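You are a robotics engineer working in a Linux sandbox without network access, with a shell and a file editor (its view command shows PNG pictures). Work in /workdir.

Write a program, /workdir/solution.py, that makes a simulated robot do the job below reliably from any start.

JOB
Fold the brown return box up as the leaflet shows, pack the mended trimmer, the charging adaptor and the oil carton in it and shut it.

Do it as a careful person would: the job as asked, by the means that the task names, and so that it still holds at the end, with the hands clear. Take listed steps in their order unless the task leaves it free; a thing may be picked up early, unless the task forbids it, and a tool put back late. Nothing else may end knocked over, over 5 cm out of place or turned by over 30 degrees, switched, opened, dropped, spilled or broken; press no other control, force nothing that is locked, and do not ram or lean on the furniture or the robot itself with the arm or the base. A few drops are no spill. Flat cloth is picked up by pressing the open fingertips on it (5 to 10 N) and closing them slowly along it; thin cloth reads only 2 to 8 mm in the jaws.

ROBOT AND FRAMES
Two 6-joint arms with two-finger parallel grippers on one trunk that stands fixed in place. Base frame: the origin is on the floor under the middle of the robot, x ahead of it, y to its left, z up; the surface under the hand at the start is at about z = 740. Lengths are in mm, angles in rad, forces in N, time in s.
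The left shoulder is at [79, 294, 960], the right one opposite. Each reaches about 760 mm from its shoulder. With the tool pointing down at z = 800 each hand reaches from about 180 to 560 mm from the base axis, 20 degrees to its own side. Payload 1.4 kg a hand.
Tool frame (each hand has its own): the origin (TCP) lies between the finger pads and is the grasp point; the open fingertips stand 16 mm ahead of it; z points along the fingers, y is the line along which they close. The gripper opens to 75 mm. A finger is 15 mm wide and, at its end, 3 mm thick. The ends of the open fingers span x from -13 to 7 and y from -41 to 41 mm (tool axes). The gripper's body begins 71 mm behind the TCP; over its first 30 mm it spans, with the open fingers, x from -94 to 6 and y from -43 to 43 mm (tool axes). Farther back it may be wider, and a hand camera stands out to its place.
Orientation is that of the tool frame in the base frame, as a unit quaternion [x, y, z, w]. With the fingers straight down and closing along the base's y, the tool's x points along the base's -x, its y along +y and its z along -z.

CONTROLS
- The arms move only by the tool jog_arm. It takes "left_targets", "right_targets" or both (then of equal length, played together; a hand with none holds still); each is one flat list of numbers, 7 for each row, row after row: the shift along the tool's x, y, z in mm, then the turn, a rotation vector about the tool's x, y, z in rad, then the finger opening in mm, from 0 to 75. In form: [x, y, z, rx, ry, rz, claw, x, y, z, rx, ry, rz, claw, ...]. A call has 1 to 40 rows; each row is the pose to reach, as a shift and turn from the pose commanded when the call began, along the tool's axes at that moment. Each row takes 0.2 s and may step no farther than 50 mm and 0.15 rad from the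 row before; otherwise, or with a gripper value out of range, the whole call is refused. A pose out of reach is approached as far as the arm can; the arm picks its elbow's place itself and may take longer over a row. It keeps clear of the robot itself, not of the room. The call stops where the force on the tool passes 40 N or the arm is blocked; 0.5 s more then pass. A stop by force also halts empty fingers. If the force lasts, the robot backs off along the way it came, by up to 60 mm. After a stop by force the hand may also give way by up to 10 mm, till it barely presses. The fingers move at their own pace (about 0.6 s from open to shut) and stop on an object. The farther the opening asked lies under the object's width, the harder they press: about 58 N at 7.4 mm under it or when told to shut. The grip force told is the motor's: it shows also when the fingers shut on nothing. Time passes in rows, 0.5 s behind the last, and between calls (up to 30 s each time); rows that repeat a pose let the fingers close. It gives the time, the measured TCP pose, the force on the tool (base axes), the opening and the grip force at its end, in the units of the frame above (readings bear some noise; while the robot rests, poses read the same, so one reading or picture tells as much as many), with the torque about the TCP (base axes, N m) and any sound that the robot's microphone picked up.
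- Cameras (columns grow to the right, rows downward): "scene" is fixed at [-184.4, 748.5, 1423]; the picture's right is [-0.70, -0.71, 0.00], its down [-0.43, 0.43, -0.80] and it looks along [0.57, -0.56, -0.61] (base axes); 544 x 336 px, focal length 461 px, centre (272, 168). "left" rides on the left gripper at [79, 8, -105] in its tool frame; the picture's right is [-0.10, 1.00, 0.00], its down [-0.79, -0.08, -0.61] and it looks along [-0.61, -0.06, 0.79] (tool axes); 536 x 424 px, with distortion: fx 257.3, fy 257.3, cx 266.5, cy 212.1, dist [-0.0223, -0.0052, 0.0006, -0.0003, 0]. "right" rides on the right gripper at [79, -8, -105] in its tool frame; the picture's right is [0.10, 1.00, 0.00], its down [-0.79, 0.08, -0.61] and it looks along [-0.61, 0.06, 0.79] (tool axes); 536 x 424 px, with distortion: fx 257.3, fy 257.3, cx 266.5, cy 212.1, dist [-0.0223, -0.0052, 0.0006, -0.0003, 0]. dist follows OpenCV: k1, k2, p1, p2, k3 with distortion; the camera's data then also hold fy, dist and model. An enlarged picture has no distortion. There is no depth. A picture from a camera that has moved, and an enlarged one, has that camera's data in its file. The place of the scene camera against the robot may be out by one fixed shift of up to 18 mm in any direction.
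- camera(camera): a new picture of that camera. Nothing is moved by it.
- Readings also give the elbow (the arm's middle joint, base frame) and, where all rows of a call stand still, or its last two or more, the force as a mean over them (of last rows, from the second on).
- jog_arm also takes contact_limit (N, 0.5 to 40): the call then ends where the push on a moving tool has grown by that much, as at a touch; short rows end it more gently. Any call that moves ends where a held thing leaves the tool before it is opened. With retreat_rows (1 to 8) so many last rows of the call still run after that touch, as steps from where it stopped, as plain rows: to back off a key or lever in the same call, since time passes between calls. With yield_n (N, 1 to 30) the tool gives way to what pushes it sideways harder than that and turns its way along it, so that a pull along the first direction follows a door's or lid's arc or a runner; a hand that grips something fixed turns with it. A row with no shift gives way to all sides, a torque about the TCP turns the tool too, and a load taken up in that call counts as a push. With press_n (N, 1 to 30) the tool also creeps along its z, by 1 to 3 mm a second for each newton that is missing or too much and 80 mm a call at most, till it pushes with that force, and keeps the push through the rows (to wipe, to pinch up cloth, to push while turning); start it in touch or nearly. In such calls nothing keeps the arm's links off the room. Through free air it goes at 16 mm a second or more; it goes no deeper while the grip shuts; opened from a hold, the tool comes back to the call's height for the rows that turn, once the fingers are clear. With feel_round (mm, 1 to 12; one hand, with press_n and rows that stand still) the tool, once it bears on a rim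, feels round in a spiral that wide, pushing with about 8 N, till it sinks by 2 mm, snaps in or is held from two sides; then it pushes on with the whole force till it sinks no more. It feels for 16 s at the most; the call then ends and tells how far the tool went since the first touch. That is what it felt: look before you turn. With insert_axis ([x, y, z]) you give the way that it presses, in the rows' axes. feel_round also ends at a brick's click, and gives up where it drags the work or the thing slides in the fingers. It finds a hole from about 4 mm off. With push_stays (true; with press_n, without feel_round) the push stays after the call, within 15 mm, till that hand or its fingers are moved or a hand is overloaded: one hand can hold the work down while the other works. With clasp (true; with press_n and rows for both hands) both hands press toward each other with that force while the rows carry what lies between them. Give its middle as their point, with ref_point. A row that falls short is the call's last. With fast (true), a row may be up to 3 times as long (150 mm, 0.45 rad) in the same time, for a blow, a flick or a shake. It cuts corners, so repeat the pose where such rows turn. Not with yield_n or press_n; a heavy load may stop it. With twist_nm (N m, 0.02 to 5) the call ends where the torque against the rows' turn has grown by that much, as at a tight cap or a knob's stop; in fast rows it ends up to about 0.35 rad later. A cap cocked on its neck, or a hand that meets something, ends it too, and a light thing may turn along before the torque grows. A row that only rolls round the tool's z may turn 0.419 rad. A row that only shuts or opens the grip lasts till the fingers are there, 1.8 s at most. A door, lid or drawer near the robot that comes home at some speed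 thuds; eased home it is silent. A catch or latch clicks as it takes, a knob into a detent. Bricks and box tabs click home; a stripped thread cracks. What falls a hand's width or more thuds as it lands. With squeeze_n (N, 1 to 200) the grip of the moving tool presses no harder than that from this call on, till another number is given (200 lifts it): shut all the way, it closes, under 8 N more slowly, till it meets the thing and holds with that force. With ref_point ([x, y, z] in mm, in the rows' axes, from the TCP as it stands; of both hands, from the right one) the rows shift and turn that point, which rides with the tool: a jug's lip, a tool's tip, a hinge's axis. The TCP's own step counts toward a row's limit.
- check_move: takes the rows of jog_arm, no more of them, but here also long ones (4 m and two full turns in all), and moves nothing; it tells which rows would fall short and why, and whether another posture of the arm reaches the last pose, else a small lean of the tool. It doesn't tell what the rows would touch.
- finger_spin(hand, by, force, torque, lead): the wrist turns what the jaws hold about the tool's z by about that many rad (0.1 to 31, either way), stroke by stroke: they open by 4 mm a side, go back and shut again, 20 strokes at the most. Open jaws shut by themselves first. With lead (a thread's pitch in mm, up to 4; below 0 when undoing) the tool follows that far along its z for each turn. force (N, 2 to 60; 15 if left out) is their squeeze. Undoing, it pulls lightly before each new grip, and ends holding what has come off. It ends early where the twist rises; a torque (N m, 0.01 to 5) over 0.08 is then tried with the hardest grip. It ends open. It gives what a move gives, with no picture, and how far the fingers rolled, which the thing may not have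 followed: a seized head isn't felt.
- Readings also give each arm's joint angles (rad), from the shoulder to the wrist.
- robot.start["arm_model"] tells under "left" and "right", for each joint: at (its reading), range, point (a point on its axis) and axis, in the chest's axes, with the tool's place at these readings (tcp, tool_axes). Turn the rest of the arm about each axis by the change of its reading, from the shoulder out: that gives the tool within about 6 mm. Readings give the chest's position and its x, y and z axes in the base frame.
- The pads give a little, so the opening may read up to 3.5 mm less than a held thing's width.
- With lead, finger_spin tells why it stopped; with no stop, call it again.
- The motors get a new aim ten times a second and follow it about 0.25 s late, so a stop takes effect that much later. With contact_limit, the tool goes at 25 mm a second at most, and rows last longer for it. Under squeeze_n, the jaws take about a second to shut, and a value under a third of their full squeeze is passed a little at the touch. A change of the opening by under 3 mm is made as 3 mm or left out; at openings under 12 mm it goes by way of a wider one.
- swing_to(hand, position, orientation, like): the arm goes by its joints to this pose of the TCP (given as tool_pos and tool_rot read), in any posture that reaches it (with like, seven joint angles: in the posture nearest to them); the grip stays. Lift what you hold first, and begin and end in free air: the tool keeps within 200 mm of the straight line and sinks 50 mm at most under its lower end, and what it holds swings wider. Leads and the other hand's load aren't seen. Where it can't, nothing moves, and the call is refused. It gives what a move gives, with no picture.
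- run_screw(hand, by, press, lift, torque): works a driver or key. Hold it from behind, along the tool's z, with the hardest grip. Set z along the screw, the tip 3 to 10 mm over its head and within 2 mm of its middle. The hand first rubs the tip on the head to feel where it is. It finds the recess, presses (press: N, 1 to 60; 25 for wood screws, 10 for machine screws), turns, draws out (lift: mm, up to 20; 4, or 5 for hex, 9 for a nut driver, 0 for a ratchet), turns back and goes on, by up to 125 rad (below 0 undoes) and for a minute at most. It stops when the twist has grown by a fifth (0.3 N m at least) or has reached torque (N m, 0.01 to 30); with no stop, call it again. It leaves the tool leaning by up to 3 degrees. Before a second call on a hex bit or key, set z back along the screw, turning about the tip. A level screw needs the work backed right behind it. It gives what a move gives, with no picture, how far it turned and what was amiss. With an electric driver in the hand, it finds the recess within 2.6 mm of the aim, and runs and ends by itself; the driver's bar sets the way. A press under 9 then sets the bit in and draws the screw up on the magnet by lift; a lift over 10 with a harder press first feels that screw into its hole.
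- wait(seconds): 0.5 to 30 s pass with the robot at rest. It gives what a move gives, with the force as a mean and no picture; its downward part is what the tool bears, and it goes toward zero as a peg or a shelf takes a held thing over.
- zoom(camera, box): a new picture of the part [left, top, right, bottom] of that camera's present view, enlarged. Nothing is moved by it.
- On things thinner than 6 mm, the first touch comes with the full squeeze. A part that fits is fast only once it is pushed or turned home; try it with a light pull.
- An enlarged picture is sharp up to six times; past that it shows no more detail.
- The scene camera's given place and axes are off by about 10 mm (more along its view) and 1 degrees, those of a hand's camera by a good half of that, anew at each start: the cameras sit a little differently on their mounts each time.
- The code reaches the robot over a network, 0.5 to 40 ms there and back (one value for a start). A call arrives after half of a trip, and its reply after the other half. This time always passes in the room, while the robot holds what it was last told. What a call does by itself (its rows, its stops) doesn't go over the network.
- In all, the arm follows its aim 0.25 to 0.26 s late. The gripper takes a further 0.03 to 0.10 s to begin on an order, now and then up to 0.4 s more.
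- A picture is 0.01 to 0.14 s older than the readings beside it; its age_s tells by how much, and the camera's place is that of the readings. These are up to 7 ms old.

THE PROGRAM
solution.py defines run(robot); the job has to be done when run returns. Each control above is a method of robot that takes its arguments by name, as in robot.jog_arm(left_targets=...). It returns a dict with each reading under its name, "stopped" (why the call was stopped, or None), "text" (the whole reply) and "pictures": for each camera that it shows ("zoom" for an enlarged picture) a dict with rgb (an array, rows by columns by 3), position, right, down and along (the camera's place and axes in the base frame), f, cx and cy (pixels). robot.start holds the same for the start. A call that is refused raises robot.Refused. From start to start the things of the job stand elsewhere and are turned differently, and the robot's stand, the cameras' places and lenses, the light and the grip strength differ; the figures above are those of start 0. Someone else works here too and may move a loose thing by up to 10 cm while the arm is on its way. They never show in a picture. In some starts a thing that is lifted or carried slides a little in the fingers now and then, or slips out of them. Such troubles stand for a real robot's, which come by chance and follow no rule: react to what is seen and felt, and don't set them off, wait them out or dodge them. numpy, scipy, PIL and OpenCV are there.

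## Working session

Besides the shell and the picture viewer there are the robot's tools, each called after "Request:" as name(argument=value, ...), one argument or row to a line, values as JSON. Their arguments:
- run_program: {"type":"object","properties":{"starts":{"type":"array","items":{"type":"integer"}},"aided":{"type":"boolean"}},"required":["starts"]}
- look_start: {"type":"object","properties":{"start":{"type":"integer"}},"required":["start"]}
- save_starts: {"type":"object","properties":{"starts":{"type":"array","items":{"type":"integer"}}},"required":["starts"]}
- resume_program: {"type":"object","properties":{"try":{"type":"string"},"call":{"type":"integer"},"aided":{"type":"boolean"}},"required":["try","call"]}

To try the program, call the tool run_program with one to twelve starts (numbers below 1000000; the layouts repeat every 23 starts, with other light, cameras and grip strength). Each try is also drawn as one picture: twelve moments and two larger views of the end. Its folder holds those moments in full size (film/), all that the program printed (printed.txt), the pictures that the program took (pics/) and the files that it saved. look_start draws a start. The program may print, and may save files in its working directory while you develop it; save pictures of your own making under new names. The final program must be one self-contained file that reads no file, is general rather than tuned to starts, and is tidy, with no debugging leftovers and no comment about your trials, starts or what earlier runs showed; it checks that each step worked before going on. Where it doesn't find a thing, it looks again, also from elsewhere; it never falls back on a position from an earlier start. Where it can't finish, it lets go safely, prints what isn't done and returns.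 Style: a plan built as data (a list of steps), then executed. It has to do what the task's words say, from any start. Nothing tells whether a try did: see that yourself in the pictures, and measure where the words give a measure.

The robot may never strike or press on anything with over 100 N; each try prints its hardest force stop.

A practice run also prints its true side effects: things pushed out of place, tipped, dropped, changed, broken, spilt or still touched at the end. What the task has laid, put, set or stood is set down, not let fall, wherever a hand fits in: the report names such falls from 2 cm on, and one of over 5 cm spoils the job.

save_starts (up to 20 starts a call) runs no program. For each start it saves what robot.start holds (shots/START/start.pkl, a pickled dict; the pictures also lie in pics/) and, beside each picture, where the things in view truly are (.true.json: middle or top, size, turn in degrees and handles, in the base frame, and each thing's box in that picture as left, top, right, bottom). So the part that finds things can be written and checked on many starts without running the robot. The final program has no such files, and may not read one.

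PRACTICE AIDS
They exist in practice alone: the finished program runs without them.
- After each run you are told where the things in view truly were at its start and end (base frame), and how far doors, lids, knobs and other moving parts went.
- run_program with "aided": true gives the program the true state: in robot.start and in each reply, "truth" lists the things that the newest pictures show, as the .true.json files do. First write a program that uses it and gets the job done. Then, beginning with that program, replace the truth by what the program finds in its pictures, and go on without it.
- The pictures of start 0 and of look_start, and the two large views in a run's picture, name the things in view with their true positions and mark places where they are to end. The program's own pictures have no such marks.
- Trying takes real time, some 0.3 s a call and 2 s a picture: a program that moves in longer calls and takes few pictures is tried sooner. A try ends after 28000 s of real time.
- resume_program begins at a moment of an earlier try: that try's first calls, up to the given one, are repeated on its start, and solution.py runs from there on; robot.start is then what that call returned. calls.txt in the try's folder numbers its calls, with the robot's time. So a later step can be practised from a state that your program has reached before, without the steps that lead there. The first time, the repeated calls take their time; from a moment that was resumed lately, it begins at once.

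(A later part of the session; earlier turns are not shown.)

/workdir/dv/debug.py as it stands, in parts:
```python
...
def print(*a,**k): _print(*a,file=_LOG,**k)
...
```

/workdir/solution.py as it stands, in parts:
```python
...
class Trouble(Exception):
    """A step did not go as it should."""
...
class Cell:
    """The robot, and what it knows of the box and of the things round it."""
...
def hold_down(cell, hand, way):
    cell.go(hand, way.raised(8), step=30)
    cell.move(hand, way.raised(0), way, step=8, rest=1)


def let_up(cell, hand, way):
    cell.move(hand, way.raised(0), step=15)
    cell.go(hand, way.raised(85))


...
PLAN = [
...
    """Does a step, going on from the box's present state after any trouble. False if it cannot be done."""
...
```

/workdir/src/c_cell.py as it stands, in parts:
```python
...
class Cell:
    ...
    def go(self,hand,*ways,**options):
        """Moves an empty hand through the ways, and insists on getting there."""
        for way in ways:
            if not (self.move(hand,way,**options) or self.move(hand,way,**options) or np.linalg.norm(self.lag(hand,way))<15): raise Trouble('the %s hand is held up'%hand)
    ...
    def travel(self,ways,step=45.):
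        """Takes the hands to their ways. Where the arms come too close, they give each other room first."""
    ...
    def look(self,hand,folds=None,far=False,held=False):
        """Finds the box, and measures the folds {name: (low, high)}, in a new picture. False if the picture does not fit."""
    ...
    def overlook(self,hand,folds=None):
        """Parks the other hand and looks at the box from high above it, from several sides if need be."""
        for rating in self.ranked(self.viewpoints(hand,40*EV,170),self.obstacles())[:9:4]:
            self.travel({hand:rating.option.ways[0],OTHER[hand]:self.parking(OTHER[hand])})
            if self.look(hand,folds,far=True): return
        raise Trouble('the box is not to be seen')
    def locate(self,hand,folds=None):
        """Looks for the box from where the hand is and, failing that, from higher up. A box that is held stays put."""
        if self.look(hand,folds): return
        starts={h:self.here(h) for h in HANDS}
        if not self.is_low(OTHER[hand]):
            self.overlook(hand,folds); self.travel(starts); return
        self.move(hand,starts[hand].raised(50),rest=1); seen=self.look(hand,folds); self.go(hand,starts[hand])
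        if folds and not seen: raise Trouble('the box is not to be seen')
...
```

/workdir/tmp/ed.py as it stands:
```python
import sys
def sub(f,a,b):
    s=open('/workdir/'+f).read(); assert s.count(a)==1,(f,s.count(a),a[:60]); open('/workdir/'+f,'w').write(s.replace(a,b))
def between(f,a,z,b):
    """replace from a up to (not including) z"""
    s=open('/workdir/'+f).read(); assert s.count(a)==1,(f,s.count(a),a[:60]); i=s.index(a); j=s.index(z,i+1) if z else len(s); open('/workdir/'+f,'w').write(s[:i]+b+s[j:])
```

View /workdir/tmp/i.png

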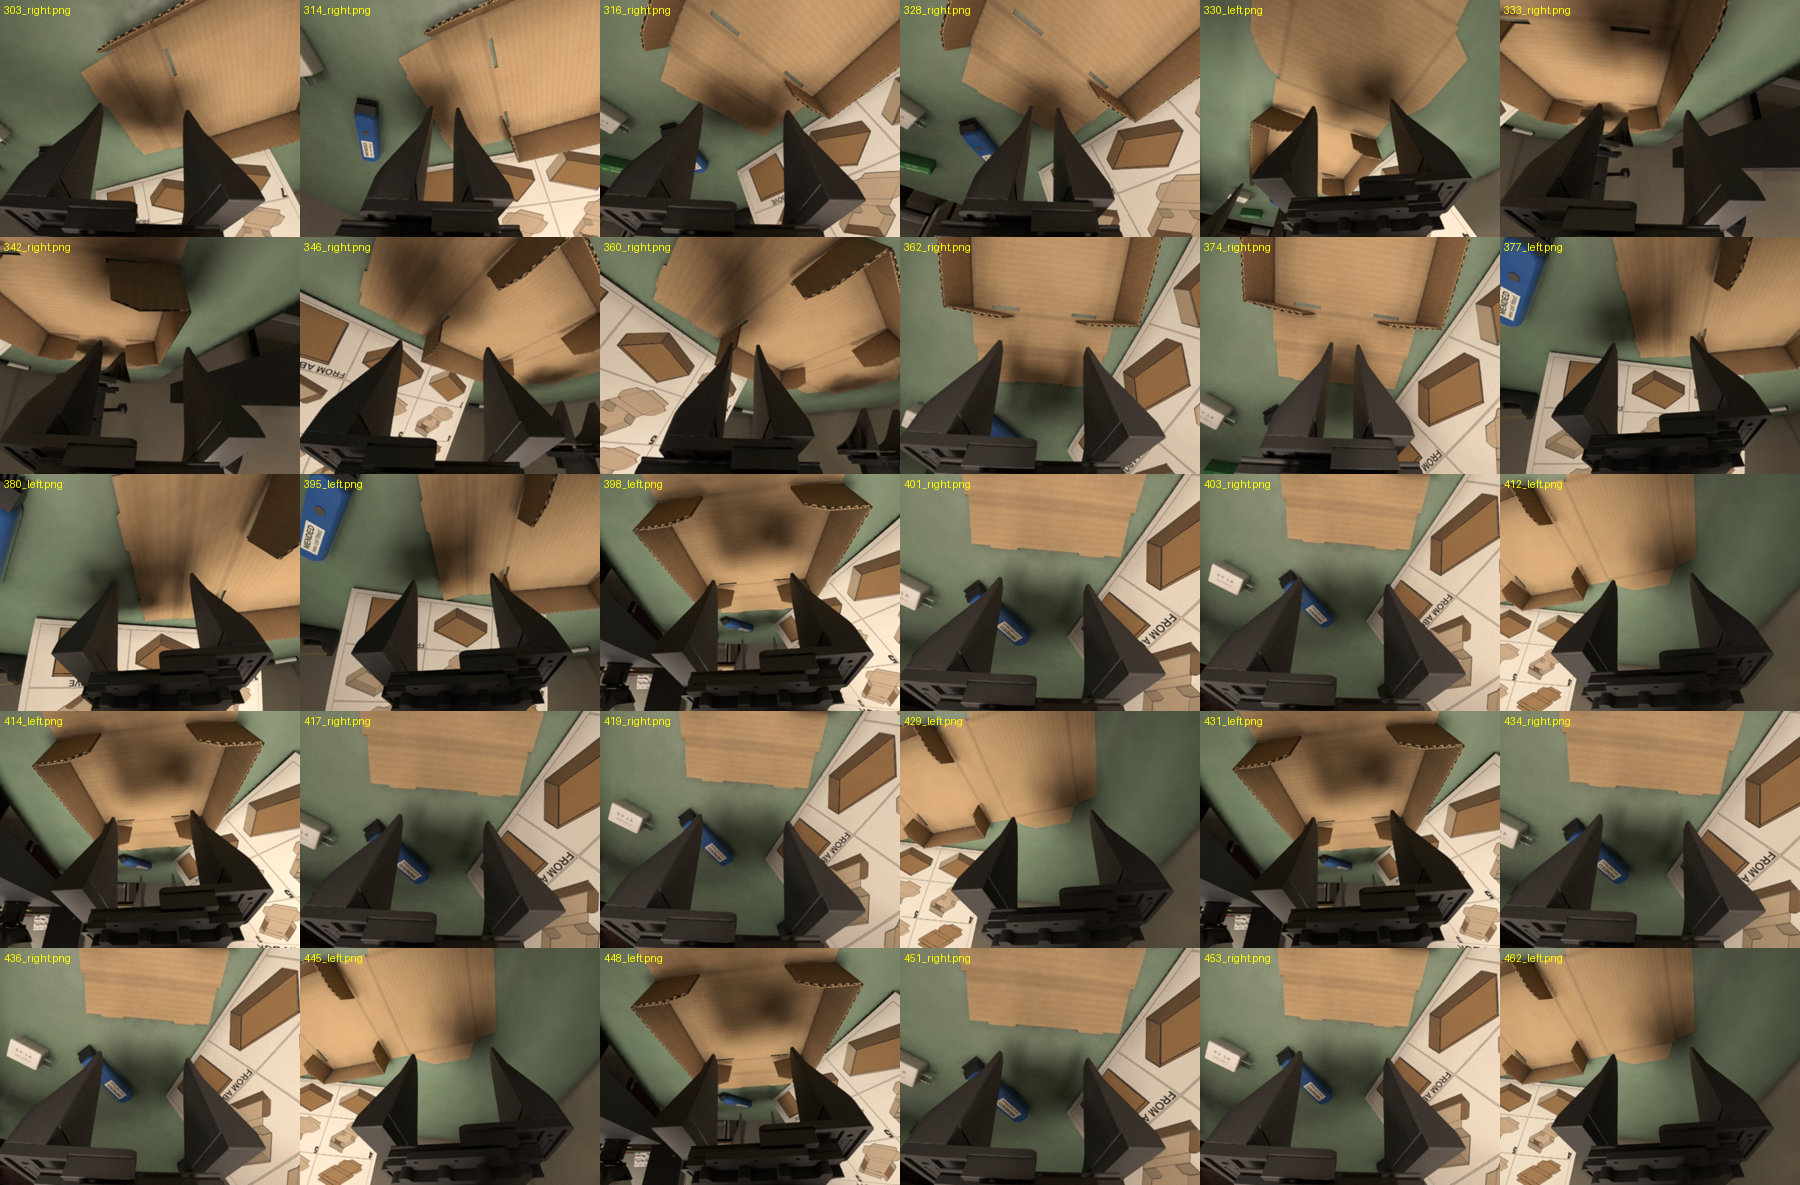

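View /workdir/tmp/j.png

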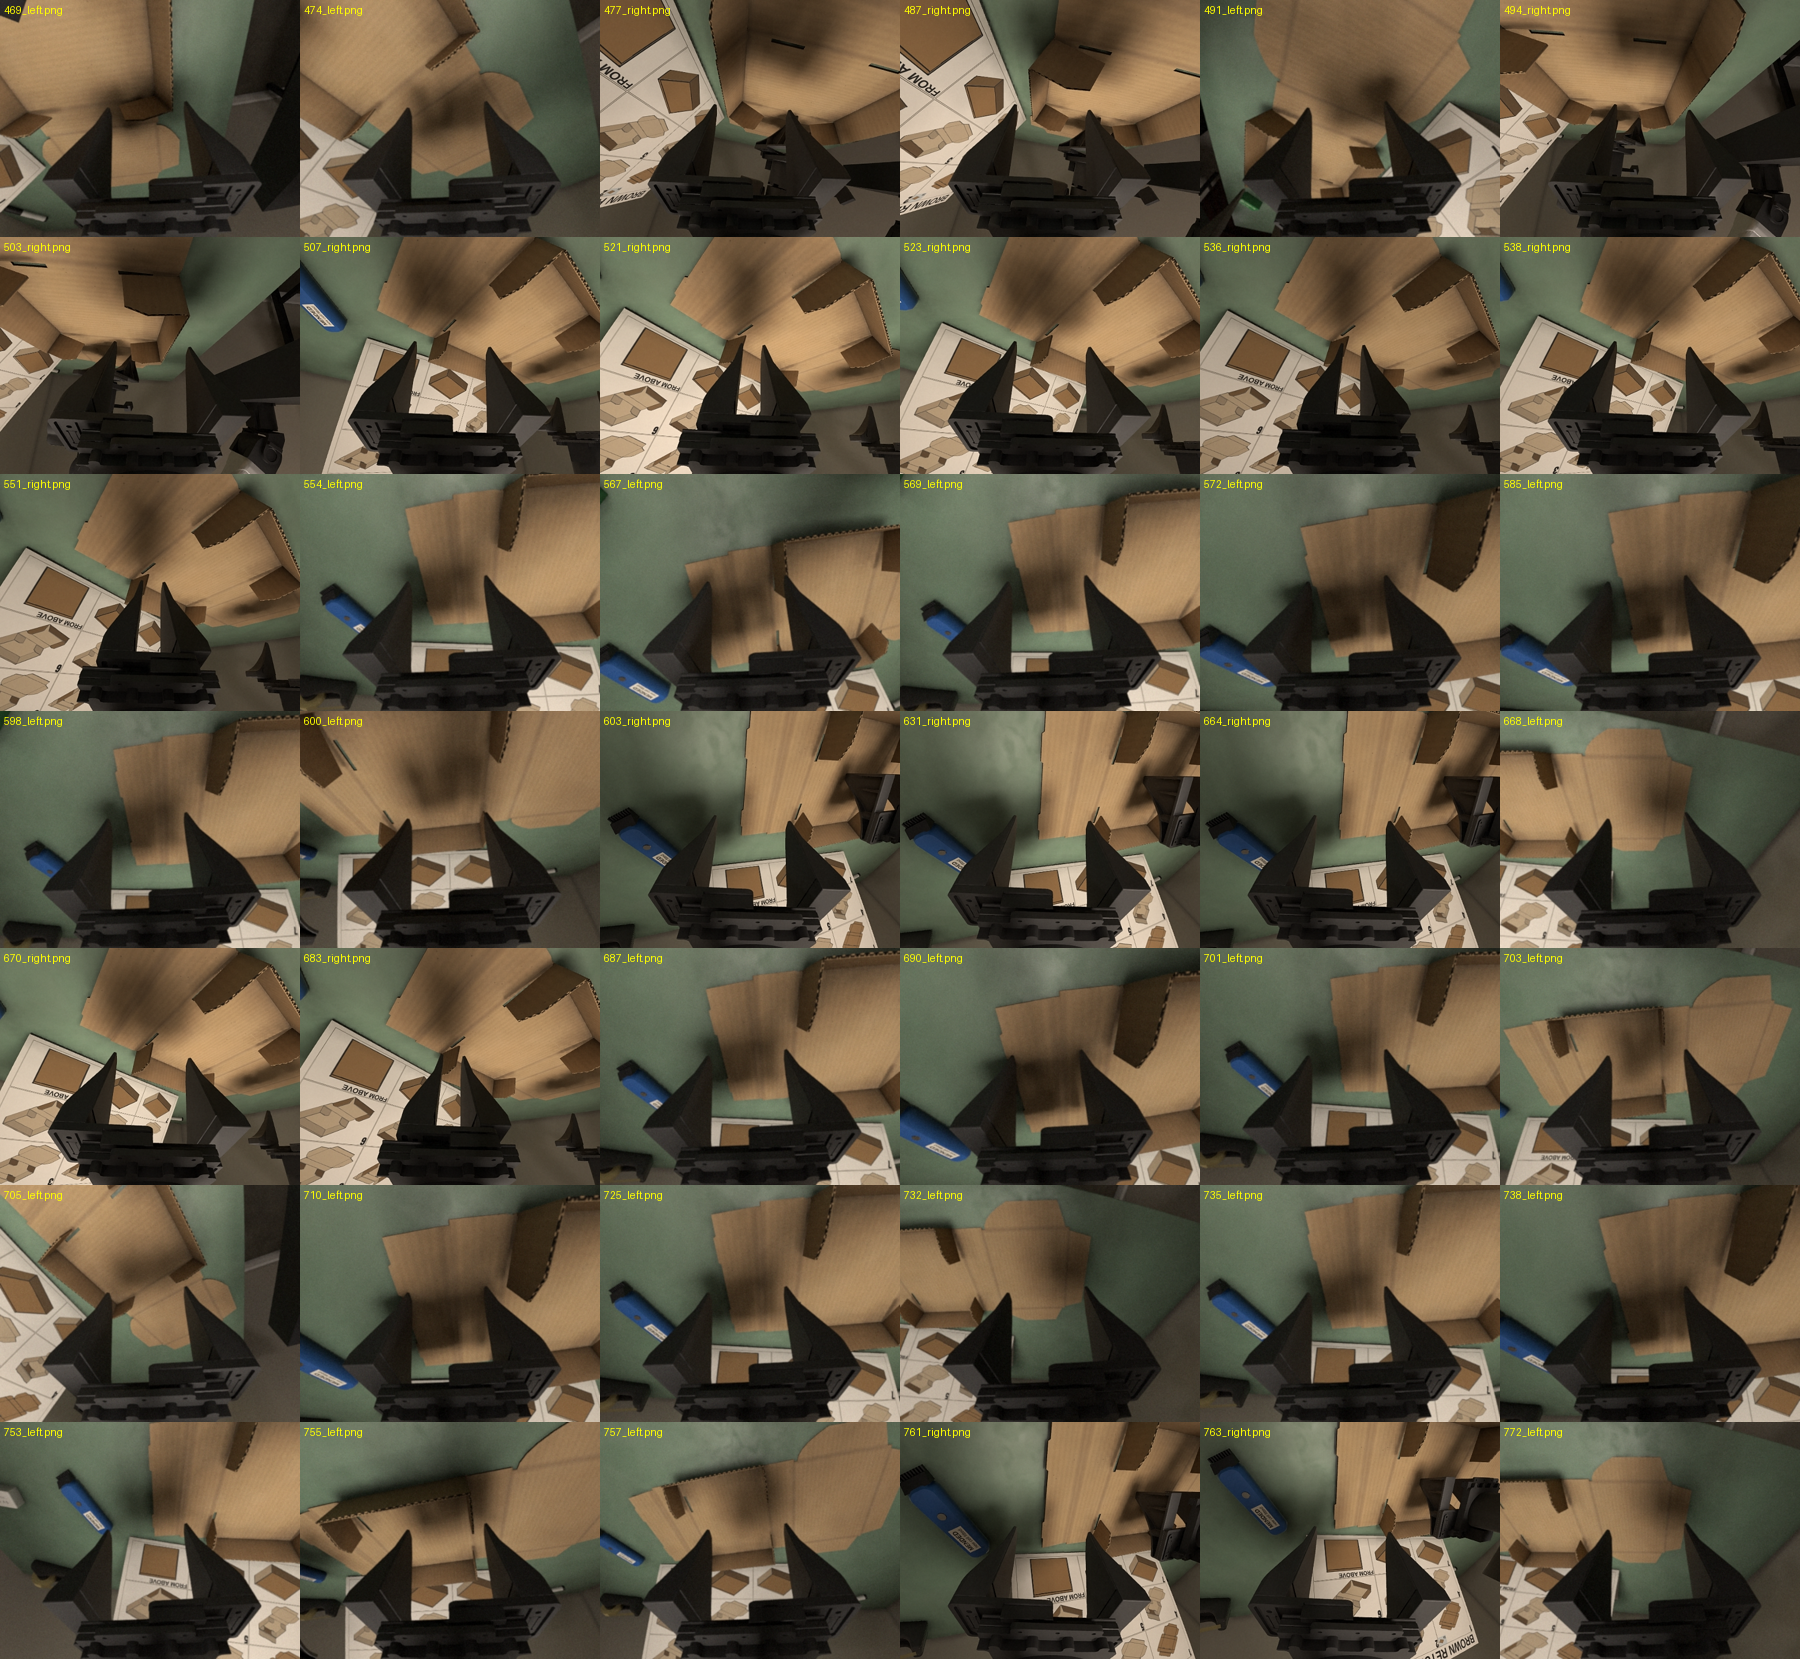

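```bash
cd /workdir; cmp solution.py bak/clean_081.py && echo same; grep -n "def crease_inner_wall" -A75 solution.py; grep -n "def locate" -A32 solution.py; grep -n "def look" -A32 solution.py; grep -n "def overlook" -A32 solution.py
```

```text
same
2469:def crease_inner_wall(cell):
2470-    """Creases the inner wall square to the front wall while that still lies flat."""
2471-    if cell.angles['inner'] >= 83:
2472-        return
2473-    if cell.angles['inner'] < 10.5:
2474-        arrange(cell, lambda cell: plan_wall(cell.supposing(place_of(cell.box()), inner=90)), 0, WALL_PLACE)
2475-        fold_up(cell, 'inner', 10.5)
2476-    ((work, helper, _),) = arrange(cell, plan_sweep)
2477-    hand = work.hand
2478-    hold, above = helper.ways
2479-    start = cell.angles['inner']
2480-    over = work.ways[-1].raised(20).opened(75)
2481-    cell.travel({hand: over, helper.hand: above})
2482-    cell.locate(helper.hand)
2483-    hold_down(cell, helper.hand, hold)
2484-    cell.locate(hand, {'inner': (start - 6, start + 6)})
2485-    for peak in (158, 168):
2486-        ways = sweep_ways(work.grip, cell.angles['inner'], peak)
2487-        cell.go(hand, ways[0], rest=2, squeeze_n=55)
2488-        cell.follow(hand, ways[2:], cell.follow(hand, ways[1:2], within=1.5), step=10)
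2489-        cell.wait(4)
2490-        free = ways[-1].raised(0)
2491-        cell.move(hand, free.moved([0, -15, 25]), free.moved([0, -45, 55]), over.opened(0), step=15)
2492-        cell.go(hand, over, rest=3)
2493-        cell.locate(hand, {'inner': (0, 110)})
2494-        if cell.angles['inner'] >= 83:
2495-            break
2496-    let_up(cell, helper.hand, hold)
2497-    if cell.angles['inner'] < 76:
2498-        raise Trouble('the inner wall does not stay up')
2499-
2500-
2501-def astride(grip, point, lean, width=0.0, finger=1):
2502-    """The jaws across the front wall, the rear (1) or front (-1) fingertip at (v, z), the tool leaning to the front.
2503-    """
2504-    u, side, tilt = grip
2505-    R = frame(EV * sin(lean) - UP * cos(lean), side * EV) @ ry(-tilt)
2506-    at = lowest(tilt), finger * side * width / 2, 16
2507-    return Way(placed([u, *point], R, at), width, None, at)
2508-
2509-
2510-def rim_point(front, top):
2511-    return 51 * towards(180 - front) + 6.7 * towards(180 - front - top) + [-86.7, CARD / 2]
2512-
2513-
2514-def scoop_ways(grip, start, lean=42.0):
2515-    """The front finger gets under the front wall and stands it up, the rear one passing over the inner wall."""
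2516-
2517-    def tip(front):
2518-        face = max(front, 90 - lean)
2519-        depth = np.interp(front, (25, 62), (12, 24))
2520-        return np.maximum(
2521-            rim_point(front, 0) - depth * towards(180 - face) + CARD / 2 * towards(270 - face), [-999, 3]
2522-        )
2523-
2524-    first = np.maximum(tip(start) + [-13, -4], [-999, 3])
2525-    points = (
2526-        [first + 65 * towards(90 + lean / 2), first]
2527-        + [tip(front) for front in np.linspace(start, 82, int((82 - start) / 15) + 2)]
2528-    )
2529-    return [astride(grip, point, lean, 75, -1) for point in points] + [astride(grip, tip(84), lean - 2, 62, -1)]
2530-
2531-
2532-def roll_ways(grip):
2533-    """The rear finger rolls the inner wall down over the ears, the front one backing the front wall."""
2534-    ways = []
2535-    for d in range(0, 76, 15):
2536-        p = rim_point(90, np.interp(d, (0, 75), (8, 30))) + 41 * towards(-d) + CARD / 2 * towards(90 - d)
2537-        roll = np.interp(d, (0, 30, 60, 75), (31, 14, 3, 0))
2538-        ways.append(
2539-            astride(grip, p, roll, (p[0] + 88.5) / cos(roll)).pushing(
2540-                np.interp(d, (0, 45), (0, 1)) * np.array([0, 1.0, -6])
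2541-            )
2542-        )
2543-    return ways
2544-
1472:    def locate(self, hand, folds=None):
1473-        """Looks for the box from where the hand is and, failing that, from higher up.
1474-
1475-        A box that is held stays put.
1476-        """
1477-        if self.look(hand, folds):
1478-            return
1479-        starts = {h: self.here(h) for h in HANDS}
1480-        if not self.is_low(OTHER[hand]):
1481-            self.overlook(hand, folds)
1482-            self.travel(starts)
1483-            return
1484-        self.move(hand, starts[hand].raised(50), rest=1)
1485-        seen = self.look(hand, folds)
1486-        self.go(hand, starts[hand])
1487-        if folds and (not seen):
1488-            raise Trouble('the box is not to be seen')
1489-
1490-    def bears(self, points):
1491-        """Which points of the base frame lie where the table top has been seen."""
1492-        i, j = [
1493-            np.clip(np.searchsorted(axis, points[..., k]), 0, len(axis) - 1)
1494-            for k, axis in enumerate((TABLE_X, TABLE_Y))
1495-        ]
1496-        return self.table[i, j]
1497-
1498-    def before_leaflet(self, points):
1499-        """How far points of the base frame lie in front of the plane of the leaflet."""
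1500-        start, top, end = self.leaflet[[0, 15, -16]]
1501-        return (points - start) @ unit(np.cross(top - start, end - start))
1502-
1503-    def spot(self, view, camera, name):
1504-        """A thing's pose in a picture, and the quality of the fit."""
1417:    def look(self, hand, folds=None, far=False, held=False):
1418-        """Finds the box, and measures the folds {name: (low, high)}, in a new picture.
1419-
1420-        False if the picture does not fit.
1421-        """
1422-        folds = folds or {}
1423-        self.view(hand)
1424-        self.tracker.loosen(2, 0.5)
1425-        unknown = {n for name in folds for n in family(name)}
1426-        names = [n for n in NAMES if n not in unknown | self.unsure]
1427-        best = None
1428-        for search in SEARCHES[:1 if held else 4 if far else 3]:
1429-            tracker, sighting = self.sight(hand, self.angles, names, search=search)
1430-            if best is None or sighting.good * sighting.share > 1.15 * best[1].good * best[1].share:
1431-                best = tracker, sighting
1432-            if best[1].good >= 40 and best[1].share > (0.75 if far or best[1].good < 90 else 0.62):
1433-                break
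1434-        tracker, sighting = best
1435-        if sighting.good < 25 or sighting.share < 0.5:
1436-            return False
1437-        self.casts.setdefault(hand, self.views[hand].cast)
1438-        self.tracker = tracker
1439-        camera = inv(self.box()) @ self.camera(hand)
1440-        for name in list(folds) * min(len(folds), 2):
1441-            self.angles[name] = scan_fold(self.views[hand], camera, self.angles, name, *folds[name])
1442-        if folds:
1443-            self.angles = self.sight(hand, self.angles, free=list(folds), widest=3)[1].angles
1444-        return True
1445-
1446-    def viewpoints(self, hand, target, height=130):
1447-        """Options for a hand to look at a point of the box frame from above."""
1448-        options = []
1449-        for yaw, tilt, rise in product(range(-180, 180, 30), (0, 15, 30), (0, 60)):
1464:    def overlook(self, hand, folds=None):
1465-        """Parks the other hand and looks at the box from high above it, from several sides if need be."""
1466-        for rating in self.ranked(self.viewpoints(hand, 40 * EV, 170), self.obstacles())[:9:4]:
1467-            self.travel({hand: rating.option.ways[0], OTHER[hand]: self.parking(OTHER[hand])})
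1468-            if self.look(hand, folds, far=True):
1469-                return
1470-        raise Trouble('the box is not to be seen')
1471-
1472-    def locate(self, hand, folds=None):
1473-        """Looks for the box from where the hand is and, failing that, from higher up.
1474-
1475-        A box that is held stays put.
1476-        """
1477-        if self.look(hand, folds):
1478-            return
1479-        starts = {h: self.here(h) for h in HANDS}
1480-        if not self.is_low(OTHER[hand]):
1481-            self.overlook(hand, folds)
1482-            self.travel(starts)
1483-            return
1484-        self.move(hand, starts[hand].raised(50), rest=1)
1485-        seen = self.look(hand, folds)
1486-        self.go(hand, starts[hand])
1487-        if folds and (not seen):
1488-            raise Trouble('the box is not to be seen')
1489-
1490-    def bears(self, points):
1491-        """Which points of the base frame lie where the table top has been seen."""
1492-        i, j = [
1493-            np.clip(np.searchsorted(axis, points[..., k]), 0, len(axis) - 1)
1494-            for k, axis in enumerate((TABLE_X, TABLE_Y))
1495-        ]
1496-        return self.table[i, j]
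```

```bash
cd /workdir; grep -n "def locate" -A14 src/*.py; grep -n "def crease_inner_wall" -A28 src/f_fold.py; grep -n "^PLAN" -A32 solution.py; grep -n "^def run" -A40 solution.py; cat b.sh; ls -dt tries/* 2>/dev/null | head -10; ls
```

```text
src/c_cell.py:234:    def locate(self,hand,folds=None):
src/c_cell.py-235-        """Looks for the box from where the hand is and, failing that, from higher up. A box that is held stays put."""
src/c_cell.py-236-        if self.look(hand,folds): return
src/c_cell.py-237-        starts={h:self.here(h) for h in HANDS}
src/c_cell.py-238-        if not self.is_low(OTHER[hand]):
src/c_cell.py-239-            self.overlook(hand,folds); self.travel(starts); return
src/c_cell.py-240-        self.move(hand,starts[hand].raised(50),rest=1); seen=self.look(hand,folds); self.go(hand,starts[hand])
src/c_cell.py-241-        if folds and not seen: raise Trouble('the box is not to be seen')
src/c_cell.py-242-    def bears(self,points):
src/c_cell.py-243-        """Which points of the base frame lie where the table top has been seen."""
src/c_cell.py-244-        i,j=[np.clip(np.searchsorted(axis,points[...,k]),0,len(axis)-1) for k,axis in enumerate((TABLE_X,TABLE_Y))]; return self.table[i,j]
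src/c_cell.py-245-    def before_leaflet(self,points):
src/c_cell.py-246-        """How far points of the base frame lie in front of the plane of the leaflet."""
src/c_cell.py-247-        start,top,end=self.leaflet[[0,15,-16]]; return (points-start)@unit(np.cross(top-start,end-start))
src/c_cell.py-248-    def spot(self,view,camera,name):
184:def crease_inner_wall(cell):
185-    """Creases the inner wall square to the front wall while that still lies flat."""
186-    if cell.angles['inner']>=83: return
187-    if cell.angles['inner']<10.5: arrange(cell,lambda cell:plan_wall(cell.supposing(place_of(cell.box()),inner=90)),0,WALL_PLACE); fold_up(cell,'inner',10.5)
188-    (work,helper,_),=arrange(cell,plan_sweep); hand=work.hand; hold,above=helper.ways; start=cell.angles['inner']; over=work.ways[-1].raised(20).opened(75)
189-    cell.travel({hand:over,helper.hand:above}); cell.locate(helper.hand); hold_down(cell,helper.hand,hold); cell.locate(hand,{'inner':(start-6,start+6)})
190-    for peak in (158,168):
191-        ways=sweep_ways(work.grip,cell.angles['inner'],peak); cell.go(hand,ways[0],rest=2,squeeze_n=55)
192-        cell.follow(hand,ways[2:],cell.follow(hand,ways[1:2],within=1.5),step=10); cell.wait(4); free=ways[-1].raised(0)
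193-        cell.move(hand,free.moved([0,-15,25]),free.moved([0,-45,55]),over.opened(0),step=15); cell.go(hand,over,rest=3); cell.locate(hand,{'inner':(0,110)})
194-        if cell.angles['inner']>=83: break
195-    let_up(cell,helper.hand,hold)
196-    if cell.angles['inner']<76: raise Trouble('the inner wall does not stay up')
197-def astride(grip,point,lean,width=0.,finger=1):
198-    """The jaws across the front wall, the rear (1) or front (-1) fingertip at (v, z), the tool leaning to the front."""
199-    u,side,tilt=grip; R=frame(EV*sin(lean)-UP*cos(lean),side*EV)@ry(-tilt); at=(lowest(tilt),finger*side*width/2,16)
200-    return Way(placed([u,*point],R,at),width,None,at)
201-def rim_point(front,top): return 51*towards(180-front)+6.7*towards(180-front-top)+[-86.7,CARD/2]
202-def scoop_ways(grip,start,lean=42.):
203-    """The front finger gets under the front wall and stands it up, the rear one passing over the inner wall."""
204-    def tip(front):
205-        face=max(front,90-lean); depth=np.interp(front,(25,62),(12,24))
206-        return np.maximum(rim_point(front,0)-depth*towards(180-face)+CARD/2*towards(270-face),[-999,3])
207-    first=np.maximum(tip(start)+[-13,-4],[-999,3]); points=[first+65*towards(90+lean/2),first]+[tip(front) for front in np.linspace(start,82,int((82-start)/15)+2)]
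208-    return [astride(grip,point,lean,75,-1) for point in points]+[astride(grip,tip(84),lean-2,62,-1)]
209-def roll_ways(grip):
210-    """The rear finger rolls the inner wall down over the ears, the front one backing the front wall."""
211-    ways=[]
212-    for d in range(0,76,15):
3008:PLAN = [
3009-    Step('find the blank and the things to pack', survey, ()),
3010-    Step('fold both sides up', fold_sides, ()),
3011-    *[Step(f'turn the {ear} in', fold_ear, (ear,)) for ear in EARS],
3012-    Step('crease the inner wall', crease_inner_wall, ()),
3013-    Step('crease the front wall', fold_up, ('front', 13)),
3014-    Step('fold the front wall up and over the ears', lock_front_wall, ()),
3015-    *[Step(f'fold the {wing} up', fold_wing, (wing,)) for wing in WINGS],
3016-    Step('fold the flap up', fold_up, ('flap', 52)),
3017-    *[Step(f'pack the {name}', pack, (name,)) for name in ('oil carton', 'trimmer', 'adaptor')],
3018-    Step('check the wings', check_wings, ()),
3019-    Step('raise the lid', lift_lid, ()),
3020-    Step('shut the lid', shut_lid, ())
3021-]
3022-
3023-
3024-def stand_clear(cell):
3025-    """Lets go and takes both hands away from the box."""
3026-    for hand in HANDS * 3:
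3027-        if cell.is_low(hand):
3028-            attempt(cell.back_off, hand)
3029-            if cell.is_crowded() and (not cell.is_low(OTHER[hand])):
3030-                attempt(cell.give_room, OTHER[hand])
3031-    ways = {hand: cell.parking(hand) for hand in HANDS if not cell.is_low(hand)}
3032-    if ways:
3033-        attempt(cell.travel, ways)
3034-
3035-
3036-def perform(cell, step, tries=4):
3037-    """Does a step, going on from the box's present state after any trouble. False if it cannot be done."""
3038-    for _ in range(tries):
3039-        try:
3040-            step.action(cell, *step.arguments)
3051:def run(robot):
3052-    cell = Cell(robot)
3053-    left = list(PLAN)
3054-    while left and perform(cell, left[0]):
3055-        left.pop(0)
3056-    stand_clear(cell)
3057-    print('Not done: %s.' % '; '.join((step.words for step in left)) if left else 'The box is packed and shut.')
#!/bin/bash
# b.sh 'python settings' : dev build
cd /workdir; (echo 'def SECTION(s): pass'; cat src/*.py dv/debug.py; echo "$1"; [ -n "$2" ] && cat $2) > solution.py; python3 -m py_compile solution.py
__pycache__
b.sh
bak
dev
dry.py
dv
dv.py
fmap.py
fmt.py
lg.sh
p.sh
pics
r.sh
rl.sh
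runs
shots
solution.py
src
start0
t1.py
t10.py
t11.py
t2.py
t3.py
t4.py
t5.py
t6.py
t7.py
t8.py
t9.py
ti.py
tl.py
tmp
tools.py
ts.py
tt.py
v.sh
vt.py
```

```bash
cd /workdir; cat > tmp/e90.py <<'EOF'
from ed import *
sub('src/c_cell.py','''    def locate(self,hand,folds=None):
        """Looks for the box from where the hand is and, failing that, from higher up. A box that is held stays put."""
        if self.look(hand,folds): return
''','''    def locate(self,hand,folds=None,must=True):
        """Looks for the box from where the hand is and, failing that, from higher up. A box that is held stays put. False if it is not seen."""
        if self.look(hand,folds): return True
''')
sub('src/c_cell.py','''self.overlook(hand,folds); self.travel(starts); return
''','''self.overlook(hand,folds); self.travel(starts); return True
''')
sub('src/c_cell.py','''        if folds and not seen: raise Trouble('the box is not to be seen')
''','''        if folds and must and not seen: raise Trouble('the box is not to be seen')
        return seen
''')
sub('src/f_fold.py','''hold_down(cell,helper.hand,hold); cell.locate(hand,{'inner':(start-6,start+6)})
''','''hold_down(cell,helper.hand,hold)
    if not cell.locate(hand,{'inner':(start-6,start+6)},must=False): cell.look(hand)
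''')
sub('src/f_fold.py','''cell.go(hand,over,rest=3); cell.locate(hand,{'inner':(0,110)})
        if cell.angles['inner']>=83: break
    let_up(cell,helper.hand,hold)
''','''cell.go(hand,over,rest=3); seen=cell.locate(hand,{'inner':(0,110)},must=False)
        if not seen or cell.angles['inner']>=83: break
    let_up(cell,helper.hand,hold)
    if not seen: cell.overlook(hand,{'inner':(0,110)})
''')
EOF
PYTHONPATH=tmp python3 tmp/e90.py && python3 fmt.py && python3 -m py_compile solution.py; diff bak/clean_081.py solution.py
for d in $(ls -dt runs/* | head -3); do echo $d; ls $d | head -12; done
```

```text
3062 lines; too long: []
unused: ['run']
1472c1472
<     def locate(self, hand, folds=None):
---
>     def locate(self, hand, folds=None, must=True):
1475c1475
<         A box that is held stays put.
---
>         A box that is held stays put. False if it is not seen.
1478c1478
<             return
---
>             return True
1483c1483
<             return
---
>             return True
1487c1487
<         if folds and (not seen):
---
>         if folds and must and (not seen):
1488a1489
>         return seen
2484c2485,2486
<     cell.locate(hand, {'inner': (start - 6, start + 6)})
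---
>     if not cell.locate(hand, {'inner': (start - 6, start + 6)}, must=False):
>         cell.look(hand)
2493,2494c2495,2496
<         cell.locate(hand, {'inner': (0, 110)})
<         if cell.angles['inner'] >= 83:
---
>         seen = cell.locate(hand, {'inner': (0, 110)}, must=False)
>         if not seen or cell.angles['inner'] >= 83:
2496a2499,2500
>     if not seen:
>         cell.overlook(hand, {'inner': (0, 110)})
runs/081_start23
calls.txt
film
film.png
pics
printed.txt
solution.py
runs/081_start29
calls.txt
film
film.png
pics
printed.txt
solution.py
runs/081_start36
calls.txt
film
film.png
pics
printed.txt
solution.py
```

```bash
cd /workdir; for d in $(ls -dt runs/*41* runs/*/*41* 2>/dev/null | head -3); do echo $d; ls $d; [ -f $d/calls.txt ] && { wc -l $d/calls.txt; ls $d/pics | wc -l; cat $d/printed.txt | head; tail -70 $d/calls.txt | cut -c1-110; }; done
```

```text
runs/081_start41
calls.txt
film
film.png
pics
printed.txt
solution.py
416 runs/081_start41/calls.txt
166
Trouble while trying to turn the near back ear in: the near back ear does not stay in.
Trouble while trying to crease the inner wall: the box is not to be seen.
Trouble while trying to crease the inner wall: the box is not to be seen.
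Trouble while trying to crease the inner wall: the box is not to be seen.
Trouble while trying to crease the inner wall: the box is not to be seen.
Not done: crease the inner wall; crease the front wall; fold the front wall up and over the ears; fold the far wing up; fold the near wing up; fold the flap up; pack the oil carton; pack the trimmer; pack the adaptor; check the wings; raise the lid; shut the lid.
347 688.7 s wait
348 691.5 s jog_arm
349 692.5 s jog_arm
350 693.4 s jog_arm
351 693.4 s camera
352 701.8 s jog_arm
353 701.9 s camera
354 703.1 s jog_arm
355 705.3 s jog_arm
356 705.3 s camera
357 707.7 s jog_arm
358 707.7 s camera
359 710.1 s jog_arm
360 711.3 s jog_arm
361 712.4 s jog_arm
362 713.5 s jog_arm
363 714.4 s jog_arm
364 715.6 s jog_arm
365 716.9 s jog_arm
366 721.5 s jog_arm
367 721.5 s camera
368 730.3 s jog_arm
369 730.3 s camera
370 731.5 s jog_arm
371 733.9 s jog_arm
372 733.9 s camera
373 735.9 s jog_arm
374 736.0 s camera
375 738.4 s jog_arm
376 739.5 s jog_arm
377 740.7 s jog_arm
378 741.8 s jog_arm
379 742.7 s jog_arm
380 743.7 s jog_arm
381 745.0 s jog_arm
382 749.6 s jog_arm
383 749.6 s camera
384 757.5 s jog_arm
385 757.5 s camera
386 758.8 s jog_arm
387 761.0 s jog_arm
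388 761.0 s camera
389 763.5 s jog_arm
390 763.5 s camera
391 765.4 s jog_arm
392 766.8 s jog_arm
393 767.9 s jog_arm
394 769.0 s jog_arm
395 770.0 s jog_arm
396 771.1 s jog_arm
397 772.2 s jog_arm
398 776.9 s jog_arm
399 776.9 s camera
400 785.4 s jog_arm
401 785.5 s camera
402 786.7 s jog_arm
403 788.9 s jog_arm
404 788.9 s camera
405 791.4 s jog_arm
406 791.4 s camera
407 793.2 s jog_arm
408 794.3 s jog_arm
409 795.3 s jog_arm
410 796.4 s jog_arm
411 797.3 s jog_arm
412 798.5 s jog_arm
413 799.6 s jog_arm
414 804.2 s jog_arm
415 804.2 s camera
416 805.9 s jog_arm
runs/041_start13
calls.txt
film
film.png
log.txt
pics
printed.txt
solution.py
state_rim.pkl
598 runs/041_start13/calls.txt
44
529 725.6 s wait
530 727.8 s jog_arm
531 727.8 s camera
532 727.8 s camera
533 730.8 s jog_arm
534 730.8 s camera
535 730.8 s camera
536 733.8 s jog_arm
537 733.8 s camera
538 733.9 s camera
539 734.7 s jog_arm
540 736.1 s jog_arm
541 736.8 s jog_arm
542 737.9 s jog_arm
543 738.0 s camera
544 738.0 s camera
545 739.0 s wait
546 744.9 s jog_arm
547 746.1 s jog_arm
548 748.6 s jog_arm
549 748.6 s camera
550 749.5 s jog_arm
551 751.0 s jog_arm
552 751.9 s jog_arm
553 752.9 s jog_arm
554 752.9 s camera
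555 753.9 s jog_arm
556 754.8 s jog_arm
557 755.7 s jog_arm
558 755.7 s camera
559 756.9 s jog_arm
560 757.8 s jog_arm
561 758.8 s jog_arm
562 758.8 s camera
563 759.9 s jog_arm
564 760.9 s jog_arm
565 761.8 s jog_arm
566 761.8 s camera
567 763.0 s jog_arm
568 763.9 s jog_arm
569 764.8 s jog_arm
570 764.9 s camera
571 767.4 s jog_arm
572 767.4 s camera
573 767.5 s camera
574 770.4 s jog_arm
575 770.4 s camera
576 770.5 s camera
577 772.8 s jog_arm
578 772.8 s camera
579 772.9 s camera
580 775.6 s jog_arm
581 775.6 s camera
582 775.7 s camera
583 778.4 s jog_arm
584 778.5 s camera
585 778.5 s camera
586 781.3 s jog_arm
587 781.3 s camera
588 781.3 s camera
589 782.9 s jog_arm
590 783.0 s camera
591 783.0 s camera
592 783.8 s jog_arm
593 784.7 s jog_arm
594 785.4 s jog_arm
595 786.5 s jog_arm
596 786.6 s camera
597 786.6 s camera
598 787.6 s wait
```

```bash
cd /workdir; cp solution.py bak/clean_082.py; cp -r src bak/src_082
CUT=$(date -d '02:42:30' +%s)
cat >> solution.py <<EOF


import time as _time
_view, _locate, _count = Cell.view, Cell.locate, [0]
def _counted(self, *a, **k):
    _count[0] += 1
    if _count[0] > 185 or $CUT < _time.time() < $CUT + 3600:
        raise KeyboardInterrupt('practice cut-off')
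    return _view(self, *a, **k)
def _told(self, hand, folds=None, must=True):
    seen = _locate(self, hand, folds, must)
    if not must: print('locate', hand, folds, seen, round(self.angles['inner'], 1), flush=True)
    return seen
Cell.view, Cell.locate = _counted, _told
def run(robot):
    cell = Cell(robot)
    for step in PLAN:
        ok = perform(cell, step)
        print(step.words, ok, round(cell.angles['inner'], 1), flush=True)
        if not ok or step.action is crease_inner_wall:
            break
    raise RuntimeError('partial practice check ends here on purpose')
EOF
python3 -m py_compile solution.py && python3 -c "import solution; print('ok')"
```

```text
ok
```

Request:
run_program(
  starts=[41],
)

```text
start 41: the program crashed; ended at 723 s after 373 calls; force stops 0; side effects: none; picture: runs/082_start41/film.png
truly, at the start (base frame, mm): brown return box middle [367.0, 70.0, 741.0], turned 3.0 degrees; mended trimmer middle [425.0, -163.0, 752.0], turned 146.0 degrees; brown return box inside top [367.0, 71.0, 743.0], turned 3.0 degrees; charging adaptor middle [283.0, -177.0, 752.0], turned -9.0 degrees; oil carton middle [330.0, -319.0, 752.0], turned -160.0 degrees; brown return box left side middle [240.0, 63.0, 741.0], turned to 0.0 degrees (shut 90.0, open 0.0); brown return box left front ear middle [246.0, -50.0, 741.0], turned to 0.0 degrees (shut 90.0, open 0.0); brown return box front wall middle [373.0, -42.0, 741.0], turned to -0.0 degrees (shut 90.0, open 0.0); brown return box wall top middle [374.0, -71.0, 741.0], turned to -0.0 degrees (shut 90.0, open 0.0); brown return box left back ear middle [234.0, 174.0, 741.0], turned to 0.0 degrees (shut 90.0, open 0.0); brown return box inner wall middle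 [376.0, -100.0, 741.0], turned to -0.0 degrees (shut 90.0, open 0.0); brown return box back wall middle [361.0, 182.0, 741.0], turned to -0.0 degrees (shut 90.0, open 0.0); brown return box right side middle [494.0, 77.0, 741.0], turned to 0.0 degrees (shut 90.0, open 0.0); brown return box right front ear middle [500.0, -36.0, 741.0], turned to 0.0 degrees (shut 90.0, open 0.0); brown return box left lid wing middle [238.0, 286.0, 741.0], turned to 0.0 degrees (shut 90.0, open 0.0); brown return box right back ear middle [488.0, 188.0, 741.0], turned to 0.0 degrees (shut 90.0, open 0.0)
truly, at the end (base frame, mm): brown return box middle [394.0, 180.0, 741.0], turned 15.0 degrees; mended trimmer middle [423.0, -164.0, 752.0], turned 148.0 degrees; brown return box inside top [394.0, 182.0, 743.0], turned 15.0 degrees; charging adaptor middle [283.0, -177.0, 752.0], turned -9.0 degrees; brown return box inner wall middle [432.0, 39.0, 768.0], turned to 83.4 degrees (shut 90.0, open 0.0); brown return box wall top middle [431.0, 44.0, 743.0], turned to 1.5 degrees (shut 90.0, open 0.0); brown return box right back ear middle [448.0, 284.0, 772.0], turned to 83.9 degrees (shut 90.0, open 0.0); brown return box left back ear middle [297.0, 243.0, 771.0], turned to 83.9 degrees (shut 90.0, open 0.0); brown return box right side middle [497.0, 207.0, 767.0], turned to 78.7 degrees (shut 90.0, open 0.0); brown return box front wall middle [423.0, 71.0, 742.0], turned to 1.1 degrees (shut 90.0, open 0.0); brown return box left side middle [292.0, 153.0, 767.0], turned to 80.2 degrees (shut 90.0, open 0.0); brown return box back wall middle [366.0, 289.0, 742.0], turned to 0.0 degrees (shut 90.0, open 0.0); brown return box left front ear middle [342.0, 78.0, 772.0], turned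 to 85.9 degrees (shut 90.0, open 0.0); brown return box right front ear middle [491.0, 118.0, 772.0], turned to 87.6 degrees (shut 90.0, open 0.0); leaflet middle [634.0, 49.0, 873.0], turned -90.0 degrees; brown return box lid middle [338.0, 392.0, 742.0], turned to -0.1 degrees (shut 90.0, open 0.0)
truly, parts that move: brown return box left side turns from 90 (shut) to 0 (open) degrees: 0 at the start, 0 to 135.8 on the way, 80.2 at the end; brown return box left front ear turns from 90 (shut) to 0 (open) degrees: 0 at the start, -2.7 to 149.7 on the way, 85.9 at the end; brown return box front wall turns from 90 (shut) to 0 (open) degrees: -0 at the start, -0.2 to 10.5 on the way, 1.1 at the end; brown return box wall top turns from 90 (shut) to 0 (open) degrees: -0 at the start, -0.7 to 13.7 on the way, 1.5 at the end; brown return box left back ear turns from 90 (shut) to 0 (open) degrees: 0 at the start, -2.7 to 146 on the way, 83.9 at the end; brown return box inner wall turns from 90 (shut) to 0 (open) degrees: -0 at the start, -0.3 to 144.6 on the way, 83.4 at the end; brown return box back wall turns from 90 (shut) to 0 (open) degrees: -0 at the start, -0.9 to 0.6 on the way, 0 at the end; brown return box right side turns from 90 (shut) to 0 (open) degrees: 0 at the start, 0 to 135.7 on the way, 78.7 at the end
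find the blank and the things to pack True 0.0
fold both sides up True 0.0
turn the far back ear in True 0.0
Trouble while trying to turn the near back ear in: the near back ear does not stay in.
turn the near back ear in True 0.0
turn the far front ear in True 0.0
turn the near front ear in True 0.0
locate right {'inner': (np.float64(8.897901407949488), np.float64(20.89790140794949))} True 15.0
locate right {'inner': (0, 110)} True 85.2
crease the inner wall True 85.2
Traceback (most recent call last):
  File "solution.py", line 3083, in run
    raise RuntimeError('partial practice check ends here on purpose')
RuntimeError: partial practice check ends here on purpose
```

```bash
cd /workdir; cp bak/clean_082.py solution.py; python3 -m py_compile solution.py; tail -8 solution.py
```

```text
def run(robot):
    cell = Cell(robot)
    left = list(PLAN)
    while left and perform(cell, left[0]):
        left.pop(0)
    stand_clear(cell)
    print('Not done: %s.' % '; '.join((step.words for step in left)) if left else 'The box is packed and shut.')
```

```bash
cd /workdir; cmp solution.py bak/clean_082.py && echo clean; grep -nE "practice|_told|_counted|open\(|pickle|truth" solution.py | head; timeout 40 python3 -c "import solution; print(len(solution.PLAN), 'steps')"
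```

```text
clean
18 steps
```

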